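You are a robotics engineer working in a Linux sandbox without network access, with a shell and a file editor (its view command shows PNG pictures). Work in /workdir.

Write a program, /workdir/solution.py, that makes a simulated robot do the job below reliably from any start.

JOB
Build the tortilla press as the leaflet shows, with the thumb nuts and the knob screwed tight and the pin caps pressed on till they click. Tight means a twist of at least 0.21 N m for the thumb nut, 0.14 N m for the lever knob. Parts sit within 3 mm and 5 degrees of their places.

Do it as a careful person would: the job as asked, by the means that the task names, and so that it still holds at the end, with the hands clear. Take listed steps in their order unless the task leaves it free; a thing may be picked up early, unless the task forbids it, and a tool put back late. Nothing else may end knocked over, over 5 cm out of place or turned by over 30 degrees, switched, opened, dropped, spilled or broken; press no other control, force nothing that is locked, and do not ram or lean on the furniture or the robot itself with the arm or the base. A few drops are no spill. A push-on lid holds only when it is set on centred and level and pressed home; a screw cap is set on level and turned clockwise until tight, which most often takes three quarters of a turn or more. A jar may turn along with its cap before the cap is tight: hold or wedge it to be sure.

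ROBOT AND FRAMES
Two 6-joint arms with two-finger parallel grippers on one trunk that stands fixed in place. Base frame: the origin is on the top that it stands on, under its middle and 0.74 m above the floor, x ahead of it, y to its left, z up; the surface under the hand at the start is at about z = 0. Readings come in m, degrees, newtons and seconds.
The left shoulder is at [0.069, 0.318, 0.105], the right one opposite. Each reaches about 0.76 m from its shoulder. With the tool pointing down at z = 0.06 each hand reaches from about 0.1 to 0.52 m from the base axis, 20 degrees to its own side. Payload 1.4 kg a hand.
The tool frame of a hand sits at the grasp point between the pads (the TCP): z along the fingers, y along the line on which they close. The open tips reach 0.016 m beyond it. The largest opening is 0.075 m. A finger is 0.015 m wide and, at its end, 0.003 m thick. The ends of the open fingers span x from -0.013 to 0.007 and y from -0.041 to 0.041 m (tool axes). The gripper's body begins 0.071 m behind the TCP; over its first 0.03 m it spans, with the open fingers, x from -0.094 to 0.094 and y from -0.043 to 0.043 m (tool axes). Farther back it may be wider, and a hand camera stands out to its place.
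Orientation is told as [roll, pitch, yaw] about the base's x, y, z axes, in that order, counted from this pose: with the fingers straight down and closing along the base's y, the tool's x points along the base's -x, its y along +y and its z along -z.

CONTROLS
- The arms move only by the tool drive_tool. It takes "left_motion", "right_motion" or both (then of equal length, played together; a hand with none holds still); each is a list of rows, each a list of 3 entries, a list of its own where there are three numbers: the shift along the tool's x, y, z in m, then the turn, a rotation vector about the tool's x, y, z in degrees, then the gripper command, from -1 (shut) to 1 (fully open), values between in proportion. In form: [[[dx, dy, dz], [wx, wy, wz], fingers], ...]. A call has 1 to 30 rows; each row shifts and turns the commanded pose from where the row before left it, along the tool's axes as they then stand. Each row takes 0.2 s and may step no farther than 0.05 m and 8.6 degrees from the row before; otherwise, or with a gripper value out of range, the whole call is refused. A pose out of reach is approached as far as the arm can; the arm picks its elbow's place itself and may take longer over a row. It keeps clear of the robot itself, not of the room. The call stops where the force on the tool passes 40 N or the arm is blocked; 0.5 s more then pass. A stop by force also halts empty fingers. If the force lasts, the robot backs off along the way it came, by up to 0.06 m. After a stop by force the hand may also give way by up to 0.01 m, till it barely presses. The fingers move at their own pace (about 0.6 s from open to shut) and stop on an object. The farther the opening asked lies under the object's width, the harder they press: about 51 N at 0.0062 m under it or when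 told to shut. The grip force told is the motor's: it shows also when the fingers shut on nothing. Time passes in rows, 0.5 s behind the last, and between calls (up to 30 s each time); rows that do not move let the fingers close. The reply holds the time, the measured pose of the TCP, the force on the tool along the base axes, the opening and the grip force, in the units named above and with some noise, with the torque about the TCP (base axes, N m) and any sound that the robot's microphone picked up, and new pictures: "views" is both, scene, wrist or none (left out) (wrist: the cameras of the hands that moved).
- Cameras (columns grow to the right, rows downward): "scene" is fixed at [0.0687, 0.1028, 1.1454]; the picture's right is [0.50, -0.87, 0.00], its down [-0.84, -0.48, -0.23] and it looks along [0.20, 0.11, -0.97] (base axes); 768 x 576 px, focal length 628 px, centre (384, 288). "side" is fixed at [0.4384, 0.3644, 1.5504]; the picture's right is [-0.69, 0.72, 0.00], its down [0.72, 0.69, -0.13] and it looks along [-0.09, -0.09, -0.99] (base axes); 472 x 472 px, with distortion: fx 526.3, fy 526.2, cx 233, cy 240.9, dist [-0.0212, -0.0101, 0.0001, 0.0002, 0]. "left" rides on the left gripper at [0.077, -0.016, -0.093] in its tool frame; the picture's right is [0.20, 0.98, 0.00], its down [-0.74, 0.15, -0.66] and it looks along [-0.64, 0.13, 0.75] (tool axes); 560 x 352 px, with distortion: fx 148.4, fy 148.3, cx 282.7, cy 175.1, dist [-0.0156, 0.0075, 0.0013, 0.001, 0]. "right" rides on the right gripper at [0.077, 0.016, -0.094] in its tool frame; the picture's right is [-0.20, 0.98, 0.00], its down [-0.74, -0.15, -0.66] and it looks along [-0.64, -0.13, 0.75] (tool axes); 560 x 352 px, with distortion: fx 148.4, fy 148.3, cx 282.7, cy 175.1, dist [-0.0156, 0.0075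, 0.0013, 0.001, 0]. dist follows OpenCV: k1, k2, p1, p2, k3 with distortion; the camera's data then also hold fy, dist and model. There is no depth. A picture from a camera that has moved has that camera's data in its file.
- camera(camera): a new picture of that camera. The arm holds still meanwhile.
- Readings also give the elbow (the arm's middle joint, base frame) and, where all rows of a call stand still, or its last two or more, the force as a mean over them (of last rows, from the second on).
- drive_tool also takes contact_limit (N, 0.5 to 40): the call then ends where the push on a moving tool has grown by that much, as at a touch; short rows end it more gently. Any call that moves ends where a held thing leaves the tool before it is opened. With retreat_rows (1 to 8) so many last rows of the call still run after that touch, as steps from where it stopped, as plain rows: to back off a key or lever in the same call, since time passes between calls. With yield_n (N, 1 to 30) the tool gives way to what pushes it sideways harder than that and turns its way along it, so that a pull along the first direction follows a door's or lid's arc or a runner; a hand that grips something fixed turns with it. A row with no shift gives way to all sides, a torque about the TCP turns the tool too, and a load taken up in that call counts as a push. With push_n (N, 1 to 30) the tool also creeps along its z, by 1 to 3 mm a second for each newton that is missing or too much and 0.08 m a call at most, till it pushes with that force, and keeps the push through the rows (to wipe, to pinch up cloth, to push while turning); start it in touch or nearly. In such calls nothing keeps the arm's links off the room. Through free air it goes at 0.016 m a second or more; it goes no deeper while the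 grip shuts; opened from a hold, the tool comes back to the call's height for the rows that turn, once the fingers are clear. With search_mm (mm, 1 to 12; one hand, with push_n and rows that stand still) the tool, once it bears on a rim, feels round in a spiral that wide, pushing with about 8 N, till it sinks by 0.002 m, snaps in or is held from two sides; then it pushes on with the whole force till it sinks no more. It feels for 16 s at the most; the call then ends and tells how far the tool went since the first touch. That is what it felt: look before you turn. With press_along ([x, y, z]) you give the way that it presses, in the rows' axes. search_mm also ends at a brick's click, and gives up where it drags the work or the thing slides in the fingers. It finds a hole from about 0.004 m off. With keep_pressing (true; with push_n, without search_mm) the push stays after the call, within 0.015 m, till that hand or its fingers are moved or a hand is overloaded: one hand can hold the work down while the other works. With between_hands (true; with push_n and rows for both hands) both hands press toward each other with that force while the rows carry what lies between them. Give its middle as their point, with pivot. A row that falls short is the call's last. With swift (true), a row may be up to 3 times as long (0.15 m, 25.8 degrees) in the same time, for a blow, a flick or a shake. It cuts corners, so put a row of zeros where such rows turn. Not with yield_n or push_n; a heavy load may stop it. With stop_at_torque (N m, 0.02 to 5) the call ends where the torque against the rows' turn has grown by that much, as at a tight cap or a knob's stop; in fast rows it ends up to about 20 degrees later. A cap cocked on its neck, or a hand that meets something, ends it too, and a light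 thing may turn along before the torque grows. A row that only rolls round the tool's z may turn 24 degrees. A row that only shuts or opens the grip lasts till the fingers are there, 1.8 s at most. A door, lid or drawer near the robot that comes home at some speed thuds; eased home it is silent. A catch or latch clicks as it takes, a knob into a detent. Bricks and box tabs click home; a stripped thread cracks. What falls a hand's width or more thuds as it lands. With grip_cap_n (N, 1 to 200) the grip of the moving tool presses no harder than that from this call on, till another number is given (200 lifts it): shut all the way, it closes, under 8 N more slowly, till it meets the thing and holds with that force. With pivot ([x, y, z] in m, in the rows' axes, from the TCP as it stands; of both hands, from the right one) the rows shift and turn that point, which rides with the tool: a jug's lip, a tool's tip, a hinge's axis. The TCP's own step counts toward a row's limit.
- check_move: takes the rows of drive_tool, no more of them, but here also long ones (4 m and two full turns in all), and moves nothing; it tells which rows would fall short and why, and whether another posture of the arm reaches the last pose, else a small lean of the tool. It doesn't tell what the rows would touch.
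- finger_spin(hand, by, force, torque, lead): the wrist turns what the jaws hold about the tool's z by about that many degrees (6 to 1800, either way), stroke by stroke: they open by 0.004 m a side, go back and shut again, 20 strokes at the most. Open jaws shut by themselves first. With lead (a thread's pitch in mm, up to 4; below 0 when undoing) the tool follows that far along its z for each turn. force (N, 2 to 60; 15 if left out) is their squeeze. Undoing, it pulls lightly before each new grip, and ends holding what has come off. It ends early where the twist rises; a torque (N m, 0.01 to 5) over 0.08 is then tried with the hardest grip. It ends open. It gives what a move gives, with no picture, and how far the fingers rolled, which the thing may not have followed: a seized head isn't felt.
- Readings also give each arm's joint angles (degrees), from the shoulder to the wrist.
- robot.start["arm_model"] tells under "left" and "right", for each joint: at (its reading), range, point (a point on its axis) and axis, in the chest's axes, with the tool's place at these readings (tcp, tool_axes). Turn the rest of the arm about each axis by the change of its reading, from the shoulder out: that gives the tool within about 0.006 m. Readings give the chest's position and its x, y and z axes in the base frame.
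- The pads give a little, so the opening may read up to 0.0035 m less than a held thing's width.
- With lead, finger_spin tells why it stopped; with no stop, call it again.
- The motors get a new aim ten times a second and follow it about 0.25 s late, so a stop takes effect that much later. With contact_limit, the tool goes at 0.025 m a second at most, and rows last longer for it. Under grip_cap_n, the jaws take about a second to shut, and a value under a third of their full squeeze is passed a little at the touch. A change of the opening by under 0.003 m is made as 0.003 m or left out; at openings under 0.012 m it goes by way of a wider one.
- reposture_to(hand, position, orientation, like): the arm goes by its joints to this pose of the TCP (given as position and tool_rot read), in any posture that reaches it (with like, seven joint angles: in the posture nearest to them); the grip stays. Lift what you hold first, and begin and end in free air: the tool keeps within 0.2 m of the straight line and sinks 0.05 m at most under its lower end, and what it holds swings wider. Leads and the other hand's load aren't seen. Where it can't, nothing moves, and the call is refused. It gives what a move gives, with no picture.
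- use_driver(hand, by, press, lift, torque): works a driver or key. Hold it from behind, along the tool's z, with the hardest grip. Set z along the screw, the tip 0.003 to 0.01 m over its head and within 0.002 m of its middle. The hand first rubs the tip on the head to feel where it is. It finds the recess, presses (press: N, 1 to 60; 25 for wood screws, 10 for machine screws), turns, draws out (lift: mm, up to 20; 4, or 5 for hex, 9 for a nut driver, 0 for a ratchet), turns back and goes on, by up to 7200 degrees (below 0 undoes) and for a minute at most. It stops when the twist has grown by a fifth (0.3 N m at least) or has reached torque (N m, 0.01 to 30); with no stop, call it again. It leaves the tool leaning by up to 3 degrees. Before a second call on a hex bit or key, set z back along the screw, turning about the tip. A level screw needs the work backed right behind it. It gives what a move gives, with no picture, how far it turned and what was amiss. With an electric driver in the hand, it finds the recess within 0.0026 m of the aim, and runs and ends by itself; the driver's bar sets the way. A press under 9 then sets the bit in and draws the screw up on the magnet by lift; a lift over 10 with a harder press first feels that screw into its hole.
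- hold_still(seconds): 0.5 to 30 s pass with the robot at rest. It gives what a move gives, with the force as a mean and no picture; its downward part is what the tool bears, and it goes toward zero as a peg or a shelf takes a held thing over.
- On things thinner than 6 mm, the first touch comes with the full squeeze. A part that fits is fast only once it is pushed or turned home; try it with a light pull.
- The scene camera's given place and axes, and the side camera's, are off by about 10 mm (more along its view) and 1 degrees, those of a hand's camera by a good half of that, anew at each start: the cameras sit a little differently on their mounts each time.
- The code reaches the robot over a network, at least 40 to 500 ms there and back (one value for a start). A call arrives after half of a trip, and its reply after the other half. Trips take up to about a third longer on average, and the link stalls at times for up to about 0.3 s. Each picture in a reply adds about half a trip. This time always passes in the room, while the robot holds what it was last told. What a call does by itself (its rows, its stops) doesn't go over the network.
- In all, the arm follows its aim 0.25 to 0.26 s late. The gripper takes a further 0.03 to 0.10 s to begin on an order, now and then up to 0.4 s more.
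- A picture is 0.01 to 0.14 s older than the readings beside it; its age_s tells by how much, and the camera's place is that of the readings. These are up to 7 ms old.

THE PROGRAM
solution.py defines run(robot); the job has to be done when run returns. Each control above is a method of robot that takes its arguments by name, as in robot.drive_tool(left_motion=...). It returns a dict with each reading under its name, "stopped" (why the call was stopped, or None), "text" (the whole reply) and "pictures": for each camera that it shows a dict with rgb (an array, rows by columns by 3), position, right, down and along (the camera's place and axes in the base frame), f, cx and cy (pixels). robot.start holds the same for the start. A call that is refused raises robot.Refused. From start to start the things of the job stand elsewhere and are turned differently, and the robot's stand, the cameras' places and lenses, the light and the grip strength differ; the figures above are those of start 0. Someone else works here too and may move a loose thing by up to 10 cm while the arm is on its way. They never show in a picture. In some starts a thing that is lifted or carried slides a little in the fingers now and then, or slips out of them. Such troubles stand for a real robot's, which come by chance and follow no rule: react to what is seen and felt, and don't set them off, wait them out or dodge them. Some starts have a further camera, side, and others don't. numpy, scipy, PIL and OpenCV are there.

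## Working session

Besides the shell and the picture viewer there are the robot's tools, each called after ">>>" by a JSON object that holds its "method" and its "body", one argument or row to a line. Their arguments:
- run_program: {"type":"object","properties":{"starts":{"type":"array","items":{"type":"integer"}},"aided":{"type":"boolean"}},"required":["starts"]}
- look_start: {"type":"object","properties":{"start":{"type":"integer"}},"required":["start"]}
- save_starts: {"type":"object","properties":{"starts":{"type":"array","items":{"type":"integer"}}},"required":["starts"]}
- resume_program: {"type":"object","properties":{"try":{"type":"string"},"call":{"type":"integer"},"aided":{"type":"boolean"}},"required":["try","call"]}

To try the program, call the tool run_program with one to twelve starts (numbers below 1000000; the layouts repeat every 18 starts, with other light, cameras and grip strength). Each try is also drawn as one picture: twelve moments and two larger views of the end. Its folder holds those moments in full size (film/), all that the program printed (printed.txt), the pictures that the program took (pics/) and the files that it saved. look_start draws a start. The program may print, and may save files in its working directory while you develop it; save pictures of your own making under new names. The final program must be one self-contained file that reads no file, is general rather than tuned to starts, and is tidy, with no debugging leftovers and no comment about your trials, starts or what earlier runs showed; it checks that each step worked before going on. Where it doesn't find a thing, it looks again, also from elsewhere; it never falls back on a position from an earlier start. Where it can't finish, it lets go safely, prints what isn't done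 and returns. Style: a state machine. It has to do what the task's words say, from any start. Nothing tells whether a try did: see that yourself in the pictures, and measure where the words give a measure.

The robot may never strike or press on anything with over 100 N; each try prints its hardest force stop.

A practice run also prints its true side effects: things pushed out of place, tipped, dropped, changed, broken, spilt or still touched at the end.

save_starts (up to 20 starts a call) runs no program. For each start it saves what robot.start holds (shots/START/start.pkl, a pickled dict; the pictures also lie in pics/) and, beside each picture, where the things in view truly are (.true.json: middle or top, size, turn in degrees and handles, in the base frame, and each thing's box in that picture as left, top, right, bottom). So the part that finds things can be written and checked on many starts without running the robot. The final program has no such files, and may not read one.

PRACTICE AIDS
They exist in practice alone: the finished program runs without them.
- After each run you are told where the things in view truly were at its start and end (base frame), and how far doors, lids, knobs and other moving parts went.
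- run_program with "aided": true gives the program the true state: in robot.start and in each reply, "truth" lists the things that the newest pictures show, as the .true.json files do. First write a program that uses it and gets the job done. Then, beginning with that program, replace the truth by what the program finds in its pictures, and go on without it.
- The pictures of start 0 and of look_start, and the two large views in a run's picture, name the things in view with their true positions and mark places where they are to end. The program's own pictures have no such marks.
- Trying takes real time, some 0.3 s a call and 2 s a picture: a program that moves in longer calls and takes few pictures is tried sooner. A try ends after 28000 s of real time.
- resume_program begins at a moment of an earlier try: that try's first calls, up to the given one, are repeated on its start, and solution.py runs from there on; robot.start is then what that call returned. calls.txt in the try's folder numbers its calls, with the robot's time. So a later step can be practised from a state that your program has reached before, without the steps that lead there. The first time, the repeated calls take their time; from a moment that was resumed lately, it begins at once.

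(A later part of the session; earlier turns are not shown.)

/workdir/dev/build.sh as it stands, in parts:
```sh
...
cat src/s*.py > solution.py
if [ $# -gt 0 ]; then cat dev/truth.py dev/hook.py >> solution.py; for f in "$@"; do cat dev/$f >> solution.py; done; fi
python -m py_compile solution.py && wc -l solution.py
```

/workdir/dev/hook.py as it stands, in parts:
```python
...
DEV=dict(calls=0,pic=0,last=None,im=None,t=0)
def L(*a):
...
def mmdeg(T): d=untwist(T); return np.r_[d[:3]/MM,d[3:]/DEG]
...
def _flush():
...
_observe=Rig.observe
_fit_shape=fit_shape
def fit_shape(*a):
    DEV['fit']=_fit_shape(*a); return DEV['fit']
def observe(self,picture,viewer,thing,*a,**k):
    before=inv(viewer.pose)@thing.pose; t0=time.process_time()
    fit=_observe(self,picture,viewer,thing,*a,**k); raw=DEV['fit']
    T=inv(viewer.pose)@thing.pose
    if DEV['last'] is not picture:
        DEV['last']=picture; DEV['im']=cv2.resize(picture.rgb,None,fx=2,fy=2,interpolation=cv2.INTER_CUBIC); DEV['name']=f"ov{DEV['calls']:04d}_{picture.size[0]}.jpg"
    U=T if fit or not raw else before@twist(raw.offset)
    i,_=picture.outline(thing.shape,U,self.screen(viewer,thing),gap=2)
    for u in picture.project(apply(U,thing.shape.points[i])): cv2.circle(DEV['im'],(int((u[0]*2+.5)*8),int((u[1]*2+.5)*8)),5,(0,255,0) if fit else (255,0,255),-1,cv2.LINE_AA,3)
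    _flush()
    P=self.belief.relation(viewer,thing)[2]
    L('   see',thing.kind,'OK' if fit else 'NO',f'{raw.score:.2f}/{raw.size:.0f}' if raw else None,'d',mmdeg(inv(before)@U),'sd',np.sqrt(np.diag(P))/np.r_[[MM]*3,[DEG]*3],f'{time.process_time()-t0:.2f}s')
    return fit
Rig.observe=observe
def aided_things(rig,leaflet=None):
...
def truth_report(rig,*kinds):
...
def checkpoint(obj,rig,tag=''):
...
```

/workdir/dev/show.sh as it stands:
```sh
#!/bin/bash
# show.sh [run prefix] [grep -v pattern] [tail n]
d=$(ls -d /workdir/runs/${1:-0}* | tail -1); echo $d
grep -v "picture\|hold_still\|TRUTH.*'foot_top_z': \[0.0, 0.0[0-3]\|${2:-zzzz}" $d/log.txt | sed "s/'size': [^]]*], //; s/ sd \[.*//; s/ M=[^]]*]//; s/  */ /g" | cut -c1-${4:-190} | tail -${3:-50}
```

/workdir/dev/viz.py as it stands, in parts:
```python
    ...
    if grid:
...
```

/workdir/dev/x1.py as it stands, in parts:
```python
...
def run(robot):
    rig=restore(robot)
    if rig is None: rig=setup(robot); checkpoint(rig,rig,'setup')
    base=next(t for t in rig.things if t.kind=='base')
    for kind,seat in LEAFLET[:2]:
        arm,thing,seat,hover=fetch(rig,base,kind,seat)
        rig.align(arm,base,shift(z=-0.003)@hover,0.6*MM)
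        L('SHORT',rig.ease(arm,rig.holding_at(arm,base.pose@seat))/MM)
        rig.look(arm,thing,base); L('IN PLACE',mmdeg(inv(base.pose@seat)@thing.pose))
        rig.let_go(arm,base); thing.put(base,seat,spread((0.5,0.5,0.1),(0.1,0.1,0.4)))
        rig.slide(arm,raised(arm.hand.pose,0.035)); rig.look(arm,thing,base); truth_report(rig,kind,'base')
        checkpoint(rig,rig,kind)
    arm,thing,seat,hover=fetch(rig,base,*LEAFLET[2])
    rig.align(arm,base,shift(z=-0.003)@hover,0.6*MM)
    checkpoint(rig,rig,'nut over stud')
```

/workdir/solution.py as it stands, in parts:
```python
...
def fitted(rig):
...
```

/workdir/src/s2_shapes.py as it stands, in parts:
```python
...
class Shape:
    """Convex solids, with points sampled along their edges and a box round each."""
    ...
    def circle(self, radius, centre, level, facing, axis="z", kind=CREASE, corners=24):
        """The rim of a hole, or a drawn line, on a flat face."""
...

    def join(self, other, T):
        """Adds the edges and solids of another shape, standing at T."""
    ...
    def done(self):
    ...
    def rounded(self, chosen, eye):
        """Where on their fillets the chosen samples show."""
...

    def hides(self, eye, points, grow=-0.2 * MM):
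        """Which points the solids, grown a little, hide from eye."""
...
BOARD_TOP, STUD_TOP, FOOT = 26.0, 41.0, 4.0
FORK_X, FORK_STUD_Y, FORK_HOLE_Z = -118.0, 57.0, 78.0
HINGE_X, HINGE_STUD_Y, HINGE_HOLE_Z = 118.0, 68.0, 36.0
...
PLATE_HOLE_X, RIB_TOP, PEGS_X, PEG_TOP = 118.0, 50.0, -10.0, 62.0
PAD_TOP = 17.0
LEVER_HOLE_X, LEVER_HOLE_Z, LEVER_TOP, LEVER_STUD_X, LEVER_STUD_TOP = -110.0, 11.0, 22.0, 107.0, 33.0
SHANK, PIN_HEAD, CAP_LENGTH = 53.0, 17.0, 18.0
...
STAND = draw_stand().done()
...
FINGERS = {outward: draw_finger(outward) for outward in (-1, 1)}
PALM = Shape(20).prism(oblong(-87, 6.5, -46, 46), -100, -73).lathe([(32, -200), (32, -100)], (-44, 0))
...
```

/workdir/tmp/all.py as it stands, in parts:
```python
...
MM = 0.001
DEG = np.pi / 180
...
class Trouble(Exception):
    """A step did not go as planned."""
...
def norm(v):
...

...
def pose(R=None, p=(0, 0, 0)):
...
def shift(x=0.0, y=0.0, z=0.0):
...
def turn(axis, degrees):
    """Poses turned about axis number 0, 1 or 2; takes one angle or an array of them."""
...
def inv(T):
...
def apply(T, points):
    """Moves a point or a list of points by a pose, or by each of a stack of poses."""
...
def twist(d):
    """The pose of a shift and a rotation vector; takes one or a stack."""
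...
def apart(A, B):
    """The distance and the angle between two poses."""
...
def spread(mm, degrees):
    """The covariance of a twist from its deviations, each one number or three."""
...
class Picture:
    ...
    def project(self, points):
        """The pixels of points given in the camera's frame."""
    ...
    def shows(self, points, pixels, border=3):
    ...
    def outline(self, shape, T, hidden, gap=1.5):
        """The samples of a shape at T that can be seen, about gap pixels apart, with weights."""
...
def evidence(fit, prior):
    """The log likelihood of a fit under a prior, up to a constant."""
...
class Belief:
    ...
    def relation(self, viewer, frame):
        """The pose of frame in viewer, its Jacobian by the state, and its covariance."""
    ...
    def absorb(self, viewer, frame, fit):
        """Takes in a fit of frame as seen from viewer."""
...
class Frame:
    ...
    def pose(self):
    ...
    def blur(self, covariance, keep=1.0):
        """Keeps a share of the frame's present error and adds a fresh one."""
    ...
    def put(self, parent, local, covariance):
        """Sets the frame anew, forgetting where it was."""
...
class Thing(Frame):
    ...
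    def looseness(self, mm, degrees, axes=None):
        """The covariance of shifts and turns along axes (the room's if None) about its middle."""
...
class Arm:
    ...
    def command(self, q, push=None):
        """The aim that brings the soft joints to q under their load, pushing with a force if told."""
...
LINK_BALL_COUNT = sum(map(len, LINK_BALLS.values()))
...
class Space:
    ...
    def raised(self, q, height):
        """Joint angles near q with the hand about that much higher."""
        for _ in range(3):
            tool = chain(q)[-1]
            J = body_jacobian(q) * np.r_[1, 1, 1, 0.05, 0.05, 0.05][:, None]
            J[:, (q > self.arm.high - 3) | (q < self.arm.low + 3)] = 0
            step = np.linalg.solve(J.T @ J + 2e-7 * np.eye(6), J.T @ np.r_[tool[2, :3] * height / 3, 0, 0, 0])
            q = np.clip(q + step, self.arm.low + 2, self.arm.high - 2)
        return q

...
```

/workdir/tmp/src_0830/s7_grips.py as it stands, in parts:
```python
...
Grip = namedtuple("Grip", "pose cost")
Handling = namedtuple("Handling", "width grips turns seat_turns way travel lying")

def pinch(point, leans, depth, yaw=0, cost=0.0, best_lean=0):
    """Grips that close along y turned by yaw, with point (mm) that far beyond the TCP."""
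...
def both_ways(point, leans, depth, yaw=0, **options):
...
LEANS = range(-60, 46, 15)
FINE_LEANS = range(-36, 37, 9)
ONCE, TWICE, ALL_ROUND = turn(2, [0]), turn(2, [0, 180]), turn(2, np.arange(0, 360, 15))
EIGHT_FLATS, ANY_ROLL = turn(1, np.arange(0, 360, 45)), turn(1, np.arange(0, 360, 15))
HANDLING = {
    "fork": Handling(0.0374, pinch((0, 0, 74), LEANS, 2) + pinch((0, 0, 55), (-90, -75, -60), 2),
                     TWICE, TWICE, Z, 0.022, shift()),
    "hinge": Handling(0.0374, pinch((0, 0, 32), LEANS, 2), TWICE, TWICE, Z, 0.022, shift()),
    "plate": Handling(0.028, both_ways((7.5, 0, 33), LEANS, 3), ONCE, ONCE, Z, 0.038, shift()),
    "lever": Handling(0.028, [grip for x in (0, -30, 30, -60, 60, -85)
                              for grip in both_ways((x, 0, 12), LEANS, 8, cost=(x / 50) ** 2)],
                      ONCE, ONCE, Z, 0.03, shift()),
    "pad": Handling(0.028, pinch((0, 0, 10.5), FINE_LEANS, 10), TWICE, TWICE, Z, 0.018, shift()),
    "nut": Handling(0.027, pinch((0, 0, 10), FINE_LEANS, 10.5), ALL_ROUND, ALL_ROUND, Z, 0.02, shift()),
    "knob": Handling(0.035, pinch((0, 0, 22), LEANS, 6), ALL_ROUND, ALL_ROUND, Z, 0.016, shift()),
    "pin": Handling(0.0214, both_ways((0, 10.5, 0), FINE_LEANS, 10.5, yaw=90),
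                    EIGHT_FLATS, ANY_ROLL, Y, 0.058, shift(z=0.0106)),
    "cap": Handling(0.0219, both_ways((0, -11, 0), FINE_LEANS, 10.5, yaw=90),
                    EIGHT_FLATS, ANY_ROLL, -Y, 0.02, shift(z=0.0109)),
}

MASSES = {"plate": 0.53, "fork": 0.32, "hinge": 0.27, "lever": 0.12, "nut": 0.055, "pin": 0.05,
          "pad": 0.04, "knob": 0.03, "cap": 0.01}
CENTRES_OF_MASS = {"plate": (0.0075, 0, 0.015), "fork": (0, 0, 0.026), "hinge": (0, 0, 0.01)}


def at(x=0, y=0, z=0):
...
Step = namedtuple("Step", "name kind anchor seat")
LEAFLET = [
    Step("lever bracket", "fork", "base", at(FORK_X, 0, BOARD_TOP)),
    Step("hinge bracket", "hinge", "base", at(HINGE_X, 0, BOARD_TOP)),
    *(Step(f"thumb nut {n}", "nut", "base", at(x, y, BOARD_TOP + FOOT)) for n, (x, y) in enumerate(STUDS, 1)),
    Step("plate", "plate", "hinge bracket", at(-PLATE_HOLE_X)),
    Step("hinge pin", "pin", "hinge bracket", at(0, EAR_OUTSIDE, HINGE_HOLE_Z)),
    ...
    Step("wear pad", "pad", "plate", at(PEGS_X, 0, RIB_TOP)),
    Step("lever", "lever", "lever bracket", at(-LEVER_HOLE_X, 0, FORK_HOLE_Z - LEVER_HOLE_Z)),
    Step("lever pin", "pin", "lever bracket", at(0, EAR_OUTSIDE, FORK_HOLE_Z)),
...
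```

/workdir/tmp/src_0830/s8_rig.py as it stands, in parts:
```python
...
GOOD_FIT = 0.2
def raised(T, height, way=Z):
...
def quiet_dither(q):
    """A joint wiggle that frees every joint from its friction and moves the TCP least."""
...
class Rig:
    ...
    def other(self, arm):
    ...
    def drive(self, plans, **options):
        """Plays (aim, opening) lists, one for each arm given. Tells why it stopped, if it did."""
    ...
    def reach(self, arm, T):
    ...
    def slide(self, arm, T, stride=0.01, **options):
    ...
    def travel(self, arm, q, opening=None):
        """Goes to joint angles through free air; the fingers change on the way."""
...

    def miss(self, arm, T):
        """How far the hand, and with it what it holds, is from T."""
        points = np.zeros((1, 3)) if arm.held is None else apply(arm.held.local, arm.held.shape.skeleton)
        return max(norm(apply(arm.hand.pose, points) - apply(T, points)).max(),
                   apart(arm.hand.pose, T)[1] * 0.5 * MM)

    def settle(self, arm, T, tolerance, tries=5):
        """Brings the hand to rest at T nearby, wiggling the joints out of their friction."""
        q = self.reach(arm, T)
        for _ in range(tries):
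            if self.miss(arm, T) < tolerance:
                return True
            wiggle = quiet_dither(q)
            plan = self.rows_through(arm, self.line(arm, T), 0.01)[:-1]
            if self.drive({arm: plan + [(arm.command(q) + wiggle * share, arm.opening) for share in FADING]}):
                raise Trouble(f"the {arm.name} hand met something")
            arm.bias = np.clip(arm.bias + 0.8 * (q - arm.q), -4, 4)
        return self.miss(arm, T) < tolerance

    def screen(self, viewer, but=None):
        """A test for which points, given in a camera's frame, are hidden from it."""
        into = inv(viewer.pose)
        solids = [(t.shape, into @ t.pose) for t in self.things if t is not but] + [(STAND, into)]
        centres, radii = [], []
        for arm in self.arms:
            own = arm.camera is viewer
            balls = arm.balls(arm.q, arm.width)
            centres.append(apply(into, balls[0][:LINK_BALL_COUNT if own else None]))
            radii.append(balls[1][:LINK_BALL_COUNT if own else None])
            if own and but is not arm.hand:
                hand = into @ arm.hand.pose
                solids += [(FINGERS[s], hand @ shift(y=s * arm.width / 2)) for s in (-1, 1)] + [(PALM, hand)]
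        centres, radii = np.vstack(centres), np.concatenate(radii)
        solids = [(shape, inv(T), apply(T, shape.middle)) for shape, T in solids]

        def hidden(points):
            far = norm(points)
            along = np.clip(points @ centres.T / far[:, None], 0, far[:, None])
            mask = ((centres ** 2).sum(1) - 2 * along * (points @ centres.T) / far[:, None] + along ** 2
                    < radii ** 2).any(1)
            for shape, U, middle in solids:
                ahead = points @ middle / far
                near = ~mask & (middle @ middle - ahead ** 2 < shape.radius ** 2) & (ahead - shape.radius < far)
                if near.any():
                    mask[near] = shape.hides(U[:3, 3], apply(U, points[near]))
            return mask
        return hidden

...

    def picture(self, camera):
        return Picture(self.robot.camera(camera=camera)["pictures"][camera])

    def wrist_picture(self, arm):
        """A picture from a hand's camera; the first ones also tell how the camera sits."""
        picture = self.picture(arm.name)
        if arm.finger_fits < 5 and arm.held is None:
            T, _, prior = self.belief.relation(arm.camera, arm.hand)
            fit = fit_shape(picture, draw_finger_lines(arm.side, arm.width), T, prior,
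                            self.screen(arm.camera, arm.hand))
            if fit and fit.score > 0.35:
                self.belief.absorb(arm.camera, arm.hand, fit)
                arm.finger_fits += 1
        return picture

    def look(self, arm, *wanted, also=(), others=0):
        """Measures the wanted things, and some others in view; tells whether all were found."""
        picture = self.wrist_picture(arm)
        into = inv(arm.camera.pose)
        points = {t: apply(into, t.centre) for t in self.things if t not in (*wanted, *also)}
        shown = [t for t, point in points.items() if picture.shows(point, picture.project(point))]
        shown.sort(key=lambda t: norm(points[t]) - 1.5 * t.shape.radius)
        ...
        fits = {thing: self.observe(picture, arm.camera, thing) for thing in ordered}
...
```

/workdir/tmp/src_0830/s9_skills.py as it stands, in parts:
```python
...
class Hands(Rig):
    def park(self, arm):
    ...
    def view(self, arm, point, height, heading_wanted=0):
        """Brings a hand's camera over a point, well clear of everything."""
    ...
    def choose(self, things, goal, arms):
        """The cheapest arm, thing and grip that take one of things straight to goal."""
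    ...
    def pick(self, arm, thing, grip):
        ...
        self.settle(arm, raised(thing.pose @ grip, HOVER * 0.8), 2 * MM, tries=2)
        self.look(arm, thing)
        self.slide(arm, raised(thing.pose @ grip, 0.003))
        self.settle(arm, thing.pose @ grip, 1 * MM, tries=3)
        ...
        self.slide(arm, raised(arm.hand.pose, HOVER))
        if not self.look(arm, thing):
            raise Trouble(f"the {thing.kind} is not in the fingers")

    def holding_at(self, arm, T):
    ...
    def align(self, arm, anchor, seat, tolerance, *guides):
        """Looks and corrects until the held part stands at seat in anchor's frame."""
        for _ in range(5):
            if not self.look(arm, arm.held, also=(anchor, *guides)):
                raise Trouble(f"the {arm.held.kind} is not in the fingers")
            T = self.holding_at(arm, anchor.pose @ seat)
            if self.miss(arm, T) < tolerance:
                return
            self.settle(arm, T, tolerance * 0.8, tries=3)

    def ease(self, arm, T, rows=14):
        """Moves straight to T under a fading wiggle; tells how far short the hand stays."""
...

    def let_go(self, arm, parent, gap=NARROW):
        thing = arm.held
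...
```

View /workdir/tmp/a.png

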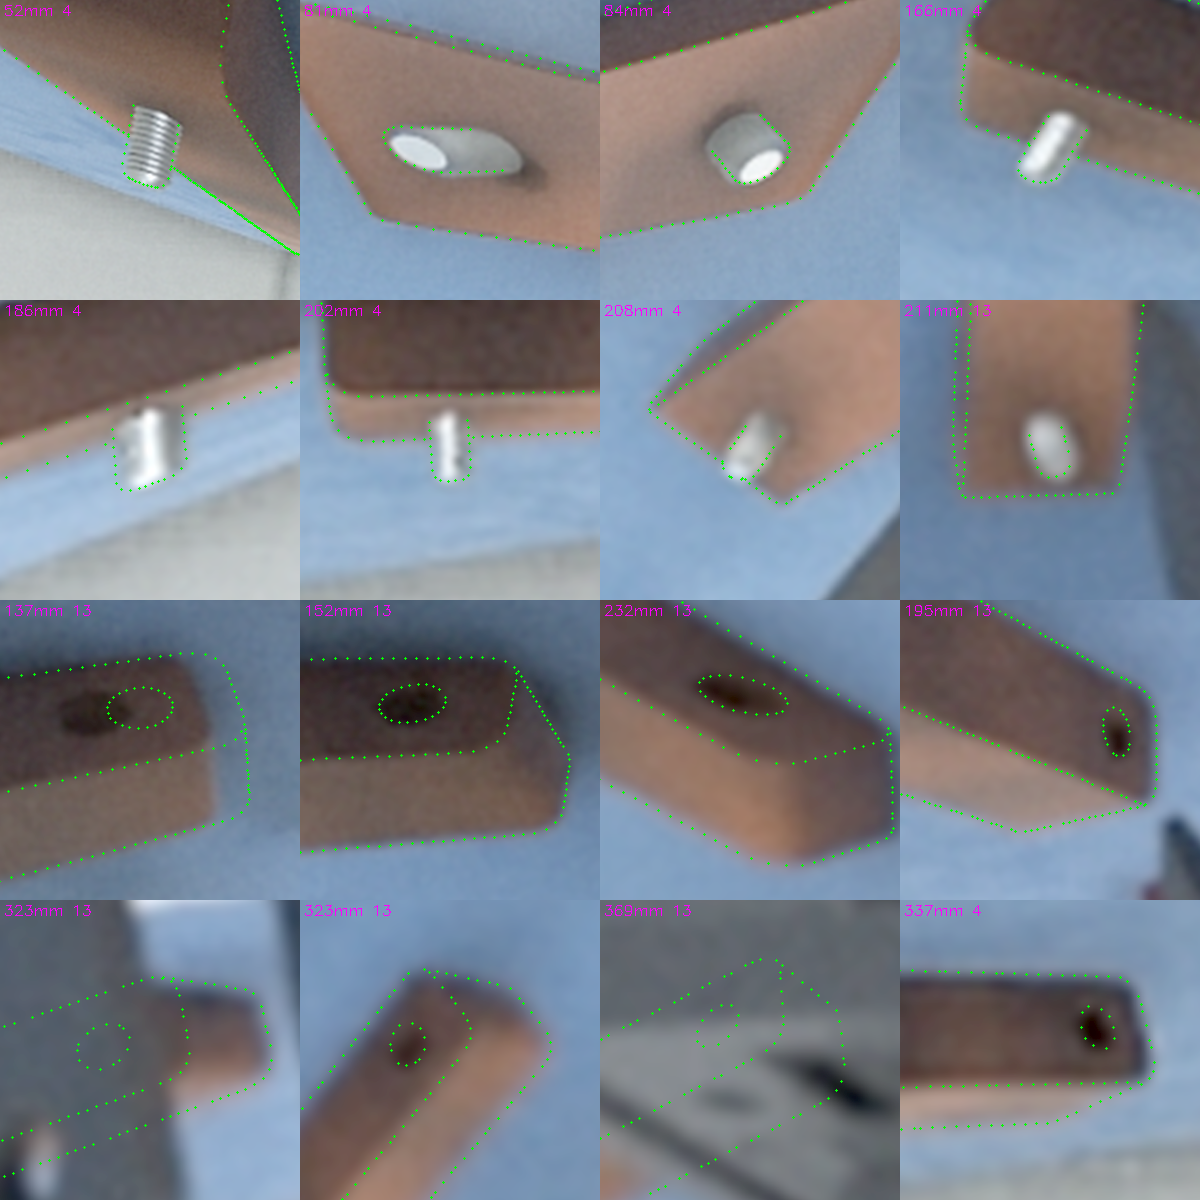

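```bash
cd /workdir; python - <<'E'
s=open('src/s2_shapes.py').read()
s=s.replace('-110.0, 11.0, 22.0, 107.0, 33.0','-110.0, 11.0, 22.0, 106.5, 33.0'); open('src/s2_shapes.py','w').write(s)

s=open('src/s8_rig.py').read()
a=s.index('    def miss(self'); b=s.index('    def settle(self')
s=s[:a]+'''    def miss(self, arm, T):
        """How far the hand is from T; with a part in it, how far across its way that part's keys are."""
        if arm.held is None:
            return max(apart(arm.hand.pose, T)[0], apart(arm.hand.pose, T)[1] * 0.5 * MM)
        how, error = HANDLING[arm.held.kind], inv(T @ arm.held.local) @ arm.held.pose
        keys = np.array(how.keys) * MM
        misses = (apply(error, keys) - keys) * (1 - 0.7 * np.abs(how.way))
        return max(norm(misses).max(), apart(arm.hand.pose, T)[1] * 0.5 * MM)

'''+s[b:]
a=s.index('    def screen(self'); b=s.index('    def picture(self')
s=s[:a]+'''    def screen(self, viewer, but=()):
        """A test for which points, given in a camera's frame, are hidden from it or nearly so."""
        into = inv(viewer.pose)
        solids = [(t.shape, into @ t.pose) for t in self.things if t not in but] + [(STAND, into)]
        centres, radii = [], []
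        for arm in self.arms:
            own = arm.camera is viewer
            balls = arm.balls(arm.q, arm.width)
            centres.append(apply(into, balls[0][:LINK_BALL_COUNT if own else None]))
            radii.append(balls[1][:LINK_BALL_COUNT if own else None])
            if own and arm.hand not in but:
                hand = into @ arm.hand.pose
                solids += [(FINGERS[s], hand @ shift(y=s * arm.width / 2)) for s in (-1, 1)] + [(PALM, hand)]
        centres, radii = np.vstack(centres), np.concatenate(radii)
        solids = [(shape, inv(T), apply(T, shape.middle), shape.radius + 0.002) for shape, T in solids]

        def hidden(points):
            far = norm(points)
            along = np.clip(points @ centres.T / far[:, None], 0, far[:, None])
            mask = ((centres ** 2).sum(1) - 2 * along * (points @ centres.T) / far[:, None] + along ** 2
                    < radii ** 2).any(1)
            for shape, U, middle, radius in solids:
                ahead = points @ middle / far
                near = ~mask & (middle @ middle - ahead ** 2 < radius ** 2) & (ahead - radius < far)
                if near.any():
                    mask[near] = shape.hides(U[:3, 3], apply(U, points[near]), 1 * MM)
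            return mask
        return hidden

    def leeway(self, thing):
        """How a thing may have moved unnoticed: in the fingers, or where it stands loose."""
        for arm in self.arms:
            if arm.held is thing:
                swing = 4 if thing.shape.radius > 0.03 else 0.3
                return thing.looseness((2.5, 0.2, 2.5), (0.4, swing, 0.4), arm.hand.pose @ shift(z=0.008))
        return thing.looseness((2, 2, 0.1), (0.05, 0.05, 1.5)) if thing.parent is None else None

    def observe(self, picture, viewer, thing, leeway=None):
        """Fits a thing, with all that is fitted to it, where it is expected; believes a good fit."""
        members = [thing] + [t for t in self.things if t.parent is thing]
        shape = thing.shape
        if len(members) > 1:
            shape = Shape()
            for member in members:
                shape.join(member.shape, inv(thing.pose) @ member.pose)
            shape.done()
        T, _, prior = self.belief.relation(viewer, thing)
        hidden = self.screen(viewer, members)
        fit = fit_shape(picture, shape, T, prior, hidden)
        moved = None if leeway is None else fit_shape(picture, shape, T, prior + leeway, hidden)
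        if moved and moved.score > GOOD_FIT and moved.size > 25:
            gain = (moved.score - (fit.score if fit else 0) - 0.01) * moved.size
            if gain > 3 and evidence(moved, prior + leeway) > evidence(moved, prior) + 2:
                thing.blur(leeway)
                fit = moved
        if fit is None or fit.score < GOOD_FIT or fit.size < 15:
            return None
        self.belief.absorb(viewer, thing, fit)
        return fit

'''+s[b:]
s=s.replace('self.screen(arm.camera, arm.hand))','self.screen(arm.camera, [arm.hand]))')
a=s.index('    def look(self')
s=s[:a]+'''    def look(self, arm, *wanted, others=0):
        """Measures the wanted things, and some others in view; tells those of the wanted it saw."""
        picture = self.wrist_picture(arm)
        into = inv(arm.camera.pose)
        points = {t: apply(into, t.centre) for t in self.things if t not in wanted and t.parent is None}
        shown = [t for t, point in points.items() if picture.shows(point, picture.project(point))]
        shown.sort(key=lambda t: norm(points[t]) - 1.5 * t.shape.radius)
        seen = []
        for thing in sorted([*wanted, *shown[:others]], key=lambda t: (t.kind == "leaflet", -t.shape.radius)):
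            if self.observe(picture, arm.camera, thing, self.leeway(thing) if thing in wanted else None):
                seen.append(thing)
        return [thing for thing in wanted if thing in seen]


'''
open('src/s8_rig.py','w').write(s)

s=open('src/s7_grips.py').read()
s=s.replace('"width grips turns seat_turns way travel lying"','"width grips turns seat_turns way travel keys"')
a=s.index('HANDLING = {'); b=s.index('MASSES =')
s=s[:a]+'''HANDLING = {
    "fork": Handling(0.0374, pinch((0, 0, 75), LEANS, 2) + pinch((0, 0, 56), (-90, -75, -60), 2),
                     TWICE, TWICE, Z, 0.022, [(0, FORK_STUD_Y, 0), (0, -FORK_STUD_Y, 0)]),
    "hinge": Handling(0.0374, pinch((0, 0, 33), LEANS, 2),
                      TWICE, TWICE, Z, 0.022, [(0, HINGE_STUD_Y, 0), (0, -HINGE_STUD_Y, 0)]),
    "plate": Handling(0.028, both_ways((7.5, 0, 34), LEANS, 3),
                      ONCE, ONCE, Z, 0.038, [(PLATE_HOLE_X, 0, 20), (0, 0, 0)]),
    "lever": Handling(0.028, [grip for x in (0, -30, 30, -60, 60, -85)
                              for grip in both_ways((x, 0, 12), LEANS, 8, cost=(x / 50) ** 2)],
                      ONCE, ONCE, Z, 0.03, [(LEVER_HOLE_X, 0, 0), (0, 0, 0)]),
    "pad": Handling(0.028, pinch((0, 0, 11), FINE_LEANS, 10),
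                    TWICE, TWICE, Z, 0.018, [(25, 0, 0), (-25, 0, 0)]),
    "nut": Handling(0.027, pinch((0, 0, 11), FINE_LEANS, 10.5), ALL_ROUND, ALL_ROUND, Z, 0.018, [(0, 0, 0)]),
    "knob": Handling(0.035, pinch((0, 0, 23), LEANS, 6), ALL_ROUND, ALL_ROUND, Z, 0.016, [(0, 0, 0)]),
    "pin": Handling(0.0214, both_ways((0, 10.5, 0), FINE_LEANS, 10.5, yaw=90),
                    EIGHT_FLATS, ANY_ROLL, Y, 0.058, [(0, -SHANK, 0)]),
    "cap": Handling(0.0219, both_ways((0, -11, 0), FINE_LEANS, 10.5, yaw=90),
                    EIGHT_FLATS, ANY_ROLL, -Y, 0.02, [(0, 0, 0)]),
}

'''+s[b:]
s=s.replace('Step("plate", "plate", "hinge bracket", at(-PLATE_HOLE_X))','Step("plate", "plate", "base", at(0, 0, BOARD_TOP))')
s=s.replace('Step("lever", "lever", "lever bracket", at(-LEVER_HOLE_X, 0, FORK_HOLE_Z - LEVER_HOLE_Z))','Step("lever", "lever", "base", at(FORK_X - LEVER_HOLE_X, 0, BOARD_TOP + RIB_TOP + PAD_TOP))')
open('src/s7_grips.py','w').write(s)

s=open('src/s9_skills.py').read()
s=s.replace('''        if not self.look(arm, thing):
            raise Trouble(f"the {thing.kind} is not in the fingers")
''','''        self.look(arm, thing)
''')
s=s.replace('''            if not self.look(arm, arm.held, also=(anchor, *guides)):
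                raise Trouble(f"the {arm.held.kind} is not in the fingers")
''','''            self.look(arm, arm.held, anchor, *guides)
''').replace('for _ in range(5):\n            self.look','for _ in range(3):\n            self.look').replace('tolerance * 0.8, tries=3','tolerance, tries=3')
s=s.replace('''    def let_go(''','''    def shove(self, arm, T, way, most, enough=1 * MM):
        """Works the hand along way to T, pushing up to most (N) where it sticks; tells what is left."""
        force, left = 0.0, (T - arm.hand.pose)[:3, 3] @ way
        while left > enough and force <= most:
            q = self.reach(arm, raised(T, min(0.012 - left, 0.002), way))
            wiggle, aims = quiet_dither(q), np.linspace(arm.aim, arm.command(q, force * way), 6)[1:]
            aims = np.vstack([aims, aims[-1:], aims[-1:], aims[-1:]])
            shares = (0.4, -0.4, 0.4, -0.4, 0.4, -0.3, 0.15, 0)
            if self.drive({arm: [(aim + wiggle * share, arm.opening) for aim, share in zip(aims, shares)]}):
                break
            before, left = left, (T - arm.hand.pose)[:3, 3] @ way
            force = force + 1.5 if before - left < 0.003 else max(force - 1, 0) if before - left > 0.008 else force
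        return left

    def let_go(''')
open('src/s9_skills.py','w').write(s)

s=open('dev/hook.py').read()
a=s.index('_fit_shape=fit_shape'); b=s.index('Rig.observe=observe')
s=s[:a]+'''_fit_shape=fit_shape
def fit_shape(*a):
    f=_fit_shape(*a); DEV.setdefault('fits',[]).append(f); DEV['args']=a; return f
def observe(self,picture,viewer,thing,*a,**k):
    before=inv(viewer.pose)@thing.pose; t0=time.process_time(); DEV['fits']=[]
    fit=_observe(self,picture,viewer,thing,*a,**k); raw=fit or DEV['fits'][0]; _,shape,_,_,hidden=DEV['args']
    T=inv(viewer.pose)@thing.pose
    if DEV['last'] is not picture:
        DEV['last']=picture; DEV['im']=cv2.resize(picture.rgb,None,fx=2,fy=2,interpolation=cv2.INTER_CUBIC); DEV['name']=f"ov{DEV['calls']:04d}_{picture.size[0]}.jpg"
    U=T if fit or not raw else before@twist(raw.offset)
    i,_=picture.outline(shape,U,hidden,gap=2)
    for u in picture.project(apply(U,shape.rounded(i,inv(U)[:3,3]))): cv2.circle(DEV['im'],(int((u[0]*2+.5)*8),int((u[1]*2+.5)*8)),5,(0,255,0) if fit else (255,0,255),-1,cv2.LINE_AA,3)
    _flush()
    P=self.belief.relation(viewer,thing)[2]
    L('   see',thing.kind,('OK' if fit is DEV['fits'][0] else 'MOVED') if fit else 'NO',' '.join(f'{r.score:.2f}/{r.size:.0f}' if r else '-' for r in DEV['fits']),'d',mmdeg(inv(before)@U).round(1),'sd',np.sqrt(np.diag(P))/np.r_[[MM]*3,[DEG]*3],f'{time.process_time()-t0:.2f}s')
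    return fit
'''+s[b:]
open('dev/hook.py','w').write(s)
E
cat > dev/x0.py <<'E'

LF={'4':(0.625,0.03,-89+90),'13':(0.645,0.064,0)}
def setup(robot):
    rig=Hands(robot); aided_things(rig,LF[os.getcwd().split('start')[-1]])
    base=next(t for t in rig.things if t.kind=='base'); rig.fitted={'base':base}
    for arm in rig.arms:
        rig.view(arm,np.array([0.3,0.3*arm.side]),0.13); rig.look(arm,others=6)
        rig.view(arm,base.centre+(0,0.12*arm.side,0),0.13,60); rig.look(arm,others=6)
        rig.view(arm,base.centre+(0,0.12*arm.side,0),0.13,-60); rig.look(arm,others=6)
        L(arm.name,'foot',mmdeg(inv(arm.mount)@arm.foot.pose),'offs',arm.joints.offsets,'cam',arm.camera.local[:3,3]/MM)
        rig.park(arm)
    return rig
def loose(rig,kind): return [t for t in rig.things if t.kind==kind and t.parent is None]
STEP={s.name:s for s in LEAFLET}
def fetch(rig,name,arms=None,park=True):
    step=STEP[name]; how=HANDLING[step.kind]; anchor=rig.fitted[step.anchor]; seat=step.seat
    c=rig.choose(loose(rig,step.kind),anchor.pose@seat,arms or rig.arms); arm=c.arm; L('CHOICE',name,arm.name,c.cost,mmdeg(c.grip),mmdeg(c.goal))
    if park: rig.park(rig.other(arm))
    rig.pick(arm,c.thing,c.grip)
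    hover=pose(None,how.way*how.travel)@seat@c.goal
    if step.kind=='plate':
        rig.travel(arm,rig.reach(arm,rig.holding_at(arm,anchor.pose@shift(0,0.07*arm.side,0.025)@hover))); rig.look(arm,c.thing,anchor)
    rig.travel(arm,rig.reach(arm,rig.holding_at(arm,anchor.pose@hover)))
    rig.fitted[name]=c.thing
    return arm,c.thing,anchor,seat@c.goal,hover
def set_down(rig,name,over=0.002,**kw):
    arm,thing,anchor,seat,hover=fetch(rig,name,**kw); base=rig.fitted['base']; how=HANDLING[thing.kind]
    rig.align(arm,anchor,hover,0.7*MM,*([base] if anchor is not base else []))
    rig.job=(arm,thing,anchor,seat); checkpoint(rig,rig,name+' hover')
    if how.way is Z: L('SHORT',rig.ease(arm,rig.holding_at(arm,anchor.pose@pose(None,-how.way*over)@seat),int(how.travel/0.002)+3)/MM-over/MM)
    else: L('SHORT',rig.shove(arm,rig.holding_at(arm,anchor.pose@seat),-anchor.pose[:3,:3]@how.way,5 if thing.kind=='pin' else 0.5)/MM)
    rig.look(arm,thing,base); L('IN PLACE',mmdeg(inv(anchor.pose@seat)@thing.pose)); truth_report(rig,thing.kind)
    return arm,thing,anchor,seat
def leave(rig,arm,thing,anchor,seat,snap=False):
    base=rig.fitted['base']; rig.let_go(arm,base); thing.blur(thing.looseness(0.7,0.5)); base.blur(base.looseness((0.3,0.3,0.01),(0.01,0.01,0.1)))
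    if snap: thing.put(base,inv(base.pose)@anchor.pose@seat@(turn(2,180) if seat[0,0]<0 else shift()),spread((0.4,0.4,0.1),(0.1,0.1,0.3)))
    rig.slide(arm,raised(arm.hand.pose,0.03)); rig.look(arm,thing,base); L('LEFT',mmdeg(inv(anchor.pose@seat)@thing.pose)); truth_report(rig,thing.kind,'base')
E
cat > dev/x7.py <<'E'
def run(robot):
    rig=setup(robot)
    for n in('lever bracket','hinge bracket'): leave(rig,*set_down(rig,n),snap=True)
    leave(rig,*set_down(rig,'plate')); checkpoint(rig,rig,'plate')
    rig.job=set_down(rig,'hinge pin'); checkpoint(rig,rig,'pin in')
E
dev/build.sh x0.py x7.py
```

```text
1658 solution.py
```

>>> {"method": "run_program", "body": {
  "starts": [13,4],
  "aided": true
}}

```text
start 13: the program ran to its end; ended at 265 s after 122 calls; force stops 0; side effects: press lever pin is still touched; picture: runs/021_start13/film.png
truly, at the start (base frame, m): press base middle [0.311, 0.042, 0.021], turned -84.0 degrees; hinge bracket middle [0.194, 0.382, 0.025], turned -180.0 degrees; lever bracket middle [0.233, -0.162, 0.046], turned -6.0 degrees; pressing plate middle [0.459, 0.417, 0.031], turned -88.0 degrees; pivot pin middle [0.376, 0.227, 0.011], turned 50.0 degrees; wear pad middle [0.299, -0.251, 0.009], turned 5.0 degrees; press lever middle [0.261, -0.462, 0.017], turned 143.0 degrees; pivot pin middle [0.433, 0.244, 0.011], turned 50.0 degrees; thumb nut middle [0.205, 0.195, 0.008], turned 153.0 degrees; thumb nut middle [0.509, 0.155, 0.008], turned 55.0 degrees; thumb nut middle [0.118, -0.195, 0.008], turned -166.0 degrees; thumb nut middle [0.407, -0.22, 0.008], turned -107.0 degrees; pin cap middle [0.261, -0.109, 0.011], turned -24.0 degrees; pin cap middle [0.374, -0.132, 0.011], turned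 -42.0 degrees; lever knob middle [0.474, -0.286, 0.017], turned 180.0 degrees; pin rest middle [0.408, 0.225, 0.007], turned -73.0 degrees
truly, at the end (base frame, m): press base middle [0.311, 0.042, 0.021], turned -84.0 degrees; hinge bracket middle [0.429, 0.054, 0.051], turned 96.0 degrees; lever bracket middle [0.193, 0.029, 0.072], turned -84.0 degrees; pressing plate middle [0.331, 0.044, 0.057], turned -84.0 degrees; pivot pin middle [0.376, 0.227, 0.011], turned 49.0 degrees; wear pad middle [0.299, -0.251, 0.009], turned 5.0 degrees; press lever middle [0.261, -0.462, 0.017], turned 143.0 degrees; pivot pin middle [0.428, 0.056, 0.062], turned -174.0 degrees; thumb nut middle [0.205, 0.195, 0.008], turned 153.0 degrees; thumb nut middle [0.509, 0.155, 0.008], turned 55.0 degrees; thumb nut middle [0.118, -0.195, 0.008], turned -166.0 degrees; thumb nut middle [0.407, -0.22, 0.008], turned -107.0 degrees; pin cap middle [0.261, -0.109, 0.011], turned -24.0 degrees; pin cap middle [0.374, -0.132, 0.011], turned -42.0 degrees; lever knob middle [0.474, -0.286, 0.017], turned 180.0 degrees; pin rest middle [0.408, 0.225, 0.007], turned -73.0 degrees

start 4: the program crashed; ended at 51 s after 26 calls; force stops 1, the hardest at 40 N; side effects: press lever bracket is still touched; picture: runs/021_start4/film.png
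truly, at the start (base frame, m): press base middle [0.365, 0.055, 0.021], turned -90.0 degrees; hinge bracket middle [0.225, 0.415, 0.025], turned 111.0 degrees; lever bracket middle [0.156, -0.19, 0.046], turned -176.0 degrees; pressing plate middle [0.489, 0.477, 0.031], turned 1.0 degrees; pivot pin middle [0.428, 0.251, 0.011], turned 21.0 degrees; wear pad middle [0.372, -0.251, 0.009], turned -128.0 degrees; press lever middle [0.372, -0.432, 0.017], turned 69.0 degrees; pivot pin middle [0.487, 0.238, 0.011], turned 21.0 degrees; thumb nut middle [0.113, 0.098, 0.008], turned 131.0 degrees; thumb nut middle [0.399, -0.151, 0.008], turned -117.0 degrees; thumb nut middle [0.2, -0.133, 0.008], turned -106.0 degrees; thumb nut middle [0.516, -0.252, 0.008], turned 173.0 degrees; pin cap middle [0.231, -0.089, 0.011], turned -30.0 degrees; pin cap middle [0.306, -0.087, 0.011], turned -23.0 degrees; lever knob middle [0.458, -0.12, 0.017], turned 1.0 degrees; pin rest middle [0.455, 0.234, 0.007], turned -103.0 degrees
truly, at the end (base frame, m): press base middle [0.365, 0.055, 0.021], turned -90.0 degrees; hinge bracket middle [0.225, 0.415, 0.025], turned 111.0 degrees; lever bracket middle [0.161, -0.2, 0.071], turned 164.0 degrees; pressing plate middle [0.489, 0.477, 0.031], turned 1.0 degrees; pivot pin middle [0.428, 0.251, 0.011], turned 21.0 degrees; wear pad middle [0.372, -0.251, 0.009], turned -128.0 degrees; press lever middle [0.372, -0.432, 0.017], turned 69.0 degrees; pivot pin middle [0.487, 0.238, 0.011], turned 21.0 degrees; thumb nut middle [0.113, 0.098, 0.008], turned 131.0 degrees; thumb nut middle [0.399, -0.151, 0.008], turned -117.0 degrees; thumb nut middle [0.2, -0.133, 0.008], turned -106.0 degrees; thumb nut middle [0.516, -0.252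, 0.008], turned 173.0 degrees; pin cap middle [0.231, -0.089, 0.011], turned -30.0 degrees; pin cap middle [0.306, -0.087, 0.011], turned -23.0 degrees; lever knob middle [0.458, -0.12, 0.017], turned 1.0 degrees
Traceback (most recent call last):
  File "solution.py", line 1656, in run
    for n in('lever bracket','hinge bracket'): leave(rig,*set_down(rig,n),snap=True)
                                                          ~~~~~~~~^^^^^^^
  File "solution.py", line 1643, in set_down
    arm,thing,anchor,seat,hover=fetch(rig,name,**kw); base=rig.fitted['base']; how=HANDLING[thing.kind]
                                ~~~~~^^^^^^^^^^^^^^^
  File "solution.py", line 1639, in fetch
    rig.travel(arm,rig.reach(arm,rig.holding_at(arm,anchor.pose@hover)))
    ~~~~~~~~~~^^^^^^^^^^^^^^^^^^^^^^^^^^^^^^^^^^^^^^^^^^^^^^^^^^^^^^^^^^
  File "solution.py", line 1301, in travel
    raise Trouble(f"the {arm.name} arm was stopped: {stopped}")
<run_path>.Trouble: the right arm was stopped: stopped in row 5 (right hand): the force on the tool passed its limit at 40 N (the readings are from after the stop); the commanded pose is now the measured one
```

```bash
cd /workdir; dev/show.sh 021_start13 "zzzz" 200 170 | grep -v "see \(rest\|nut\|leaflet\|cap\|knob\|pad\|lever\)" | tail -42; dev/show.sh 021_start4 "zzzz" 12 200
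```

```text
[93 203s] TRUTH {'name': 'pressing plate', 'centre': [0.331, 0.044, 0.057], 'yaw': -84.0, 'tilt': 0, 'foot_top_z': [0.026, 0.088]}
[94 205s] CHECKPOINT plate
[94 205s] CHOICE hinge pin left 0.998517145229027 [ -0. 13.74 9.99 117.56 -117.56 18.62] [ 0. 0. -0. -0. 15. -0.]
[95 209s] drive_tool l n=18 p=[423.66 271.52 55.29] lag=[-0.31 -1.43 -0.91] dq=[-0.26 0.32 0.07 -0.05 -0.01 0.2 ] F=[1.0, -0.5, 0.1] w=34.8/0.0 
[96 209s] see pin OK 0.31/104 0.32/110 d [ 0.3 0.1 0. -0. -0. 0.1]
[96 209s] see pin OK 0.34/88 d [ 0.1 -0.1 -0.1 0. -0. 0.4]
[97 213s] drive_tool l n=14 p=[424.51 273.3 48.66] lag=[ 0.22 -0.41 -0.5 ] dq=[-0.13 0.03 0.36 -0.45 0.03 -0.13] F=[0.0, 0.3, -0.2] w=34.8/0.1 
[98 213s] see pin OK 0.31/106 0.35/110 d [ 0.1 -0.3 -0.1 0. 0. 0.2]
[99 215s] drive_tool l n=4 p=[426. 274.11 27.42] lag=[1.72 0.51 3.29] dq=[-0.1 -0.17 -0.21 -0.01 0.06 0.06] F=[-0.8, -0.2, 1.3] w=34.8/0.1 
[100 219s] drive_tool l n=14 p=[424.1 273.45 21.27] lag=[-0.21 -0.31 0.16] dq=[-0.12 0.11 0.22 -0.19 -0.06 -0.1 ] F=[3.3, 1.2, -0.6] w=34.8/0.1 
[101 220s] drive_tool l n=2 p=[424.78 274.12 21.98] lag=[0.66 0.74 0.73] dq=[-0.02 0.09 0.07 -0.13 -0.06 -0.13] F=[-1.0, -0.2, -0.9] w=20.9/57.8 
[102 222s] drive_tool l n=6 p=[425.41 274.47 54.4 ] lag=[ 0.58 0.2 -2.53] dq=[-0.13 0.65 0.31 -0.44 0.36 -0.15] F=[0.4, 0.3, -1.1] w=20.9/58.2 
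[103 222s] see pin OK 0.34/153 0.34/155 d [ 0.2 -0.2 0. 0.2 -0.2 0.8]
[104 224s] drive_tool l n=7 p=[423.21 147.32 74.65] lag=[0.98 0.92 2.43] dq=[ 0.07 -0.22 0.41 -0.57 0.25 0.28] F=[-2.7, 0.2, -1.5] w=20.9/58.1 
[105 224s] see base OK 0.48/1446 0.48/1460 d [-1.4 -0.1 0.3 -0. 0.1 -0. ]
[105 224s] see hinge OK 0.59/270 d [ 0.6 -0. -0.2 0. 0. -0. ]
[105 224s] see pin OK 0.50/152 0.51/158 d [-0.3 0.1 -0.1 0.1 -0. -0.5]
[106 229s] drive_tool l n=14 p=[423.13 144.7 73.79] lag=[ 1.23 -0.38 1.61] dq=[-0.07 0.33 -0.16 -0.08 0.11 -0.04] F=[1.0, 0.7, -0.3] w=20.9/58.1 
[107 232s] drive_tool l n=14 p=[421.29 145.45 71.69] lag=[-0.38 0.92 -0.49] dq=[ 0.05 0.14 0.32 -0.39 0.15 0.11] F=[1.2, -0.1, -0.2] w=20.9/57.7 
[108 236s] drive_tool l n=14 p=[421.6 144.48 73.07] lag=[-0.28 -0.58 0.91] dq=[-0.06 0.15 0.08 -0.1 0.14 -0.04] F=[-1.1, 0.3, -0.2] w=20.9/57.9 
[109 236s] see base OK 0.49/1456 0.50/1450 d [0.1 0.3 0. 0. 0. 0.1]
[109 236s] see hinge OK 0.58/262 d [ 0.3 0.1 -0. -0. 0. 0. ]
[109 236s] see pin OK 0.53/152 0.55/151 d [-0.1 -0. -0. -0.1 0. -0.2]
[110 240s] drive_tool l n=14 p=[423.2 143.61 73.53] lag=[ 1.57 -0.53 1.36] dq=[-0.03 0.03 -0.01 -0.41 -0.01 0. ] F=[1.1, -0.5, 0.7] w=20.9/57.6 
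[111 244s] drive_tool l n=14 p=[420.31 144.43 71.26] lag=[-1.48 0.08 -0.85] dq=[-0.05 0.1 0.2 -0.18 0.01 -0.05] F=[-1.1, -0.1, -0.6] w=20.9/58.5 
[112 247s] drive_tool l n=14 p=[422.27 144.38 72.69] lag=[ 0.34 -0.43 0.55] dq=[-0.14 0.16 -0.11 -0.03 0.08 -0.21] F=[-1.0, 0.5, -1.1] w=20.9/58.2 
[113 247s] see base OK 0.50/1457 0.50/1446 d [-0.4 -0.2 -0.1 0. -0. -0.1]
[113 247s] see hinge OK 0.60/266 d [ 0.2 -0. -0.1 0. 0. -0. ]
[113 247s] see pin OK 0.53/152 0.53/152 d [-0.1 0. -0. 0. 0. -0.1]
[114 249s] CHECKPOINT hinge pin hover
[115 251s] drive_tool l n=8 p=[423.56 133.45 71.57] lag=[-0.13 0.2 -0.56] dq=[-0.04 0.18 0.1 -0.18 -0.08 0.02] F=[0.1, -1.0, -0.4] w=20.9/57.9 
[116 254s] drive_tool l n=8 p=[423.76 122.01 71.22] lag=[-0.95 0.51 -0.91] dq=[-0.08 0.15 0.19 -0.06 0.09 0.01] F=[-6.8, 0.4, -2.1] w=20.9/58.0 
[117 256s] drive_tool l n=8 p=[425.34 110.99 71.88] lag=[-0.53 0.82 -0.26] dq=[-0.08 0.02 0.16 -0.07 0.24 -0.09] F=[-0.2, 0.6, 0.1] w=20.9/57.8 
[118 258s] drive_tool l n=8 p=[426.73 100.87 71.73] lag=[-0.3 1.76 -0.41] dq=[ 0.08 0.08 0.15 -0.02 0.19 0.2 ] F=[-1.3, 0.9, -0.5] w=20.9/58.0 
[119 261s] drive_tool l n=8 p=[428.13 90.65 71.35] lag=[ 0.03 1.7 -0.76] dq=[ 0.11 0.31 -0.1 0.19 0.12 0.19] F=[1.4, -0.1, 0.1] w=20.9/58.0 
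[120 263s] drive_tool l n=8 p=[428.23 88.35 71.25] lag=[-0.24 2.93 -0.88] dq=[0.19 0.07 0.22 0.08 0.33 0.1 ] F=[-0.5, 1.5, -0.8] w=20.9/57.8 
[120 263s] SHORT 0.9556408633773821
[121 263s] see base OK 0.46/1279 0.47/1269 d [ 0.4 0. -0.2 -0.1 -0.1 -0. ]
[121 263s] see pin OK 0.48/62 0.48/63 d [-0. 0. 0. 0.1 -0. -0. ]
[121 263s] IN PLACE [ 0.08 0.96 -0.98 0.38 0.16 0.1 ]
[121 263s] TRUTH {'name': 'pivot pin', 'centre': [0.428, 0.056, 0.062], 'yaw': -174.0, 'tilt': 90, 'foot_top_z': [0.048, 0.075]}
[122 265s] CHECKPOINT pin in
/workdir/runs/021_start4
[18 37s] see base OK 0.52/340 d [ 0. -0.8 -2.7 -0.1 0.2 -0. ]
[18 37s] see fork OK 0.47/408 0.47/403 d [-0.5 0.7 0.2 -0.1 -0. 0. ]
[18 37s] see nut OK 0.68/18 d [ 0.1 -0.5 -0. -0. 0. -0. ]
[18 37s] see leaflet OK 0.51/244 d [ 0.8 -1.4 1.4 -0.4 -0.2 -0.4]
[19 41s] drive_tool r n=14 p=[ 155.49 -190.29 105.28] lag=[-0.48 -0.27 0.39] dq=[ 0.03 -0.33 0.08 0.04 0.03 0.06] F=[-1.1, 0.2, 0.1] w=51.0/0.0 head pan, tilt: [1.0, 59.8]
[20 41s] see fork OK 0.48/424 0.48/424 d [ 0.1 0.1 -0.4 -0. 0. -0. ]
[21 43s] drive_tool r n=4 p=[ 155.72 -189.84 81.91] lag=[ 0.16 -0.15 2.05] dq=[-0.12 -0.39 -0.34 0.46 0.09 -0.02] F=[-1.1, 0.3, 1.5] w=51.0/0.1 head pan, tilt: [1.0, 59.8]
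[22 46s] drive_tool r n=14 p=[ 156.28 -190.12 76.65] lag=[ 0.37 -0.06 -0.28] dq=[ 0.08 0.15 -0.08 0.07 -0.16 0.2 ] F=[-0.5, -0.5, 0.7] w=51.0/0.1 head pan, tilt: [1.0, 59.8]
[23 47s] drive_tool r n=2 p=[ 156.1 -190.22 76.65] lag=[-0.13 -0.11 -0.06] dq=[ 0.04 0.18 -0.11 0.16 -0.07 0.04] F=[-0.1, 0.1, 0.0] w=37.4/50.2 head pan, tilt: [1.0, 59.8]
[24 49s] drive_tool r n=6 p=[ 156.55 -190.06 107.42] lag=[ 0.31 0.13 -4.23] dq=[ 0.03 0.58 1.39 -0.52 -0.19 0.1 ] F=[-1.1, -0.2, -8.9] w=37.4/49.6 head pan, tilt: [1.0, 59.8]
[25 49s] see fork OK 0.47/495 0.47/497 d [-0.6 0.1 -0.2 -0. 0.3 0.4]
[26 51s] drive_tool r n=16 p=[ 163.98 -194.25 105.81] lag=[ -83.29 -252.77 -25.07] dq=[ -9.98 -41.22 54.31 -0.28 12.44 -83.44] F=[-0.1, 0.5, -2.9] w=37.4/49.9 stopped in row 5 (right hand): the force 
```

```bash
cd /workdir; python - <<'E'
import cv2,glob,sys
sys.path.insert(0,'dev')
from viz import *
f=sorted(glob.glob('runs/021_start4/film/*')); print([x.split('/')[-1] for x in f])
im=cv2.imread('runs/021_start4/film.png'); cv2.imwrite('tmp/a.png',im[400:])
E
```

```text
['00_0s.png', '01_6s.png', '02_14s.png', '03_14s.png', '04_19s.png', '05_25s.png', '06_31s.png', '07_37s.png', '08_43s.png', '09_43s.png', '10_49s.png', '11_51s.png']
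```

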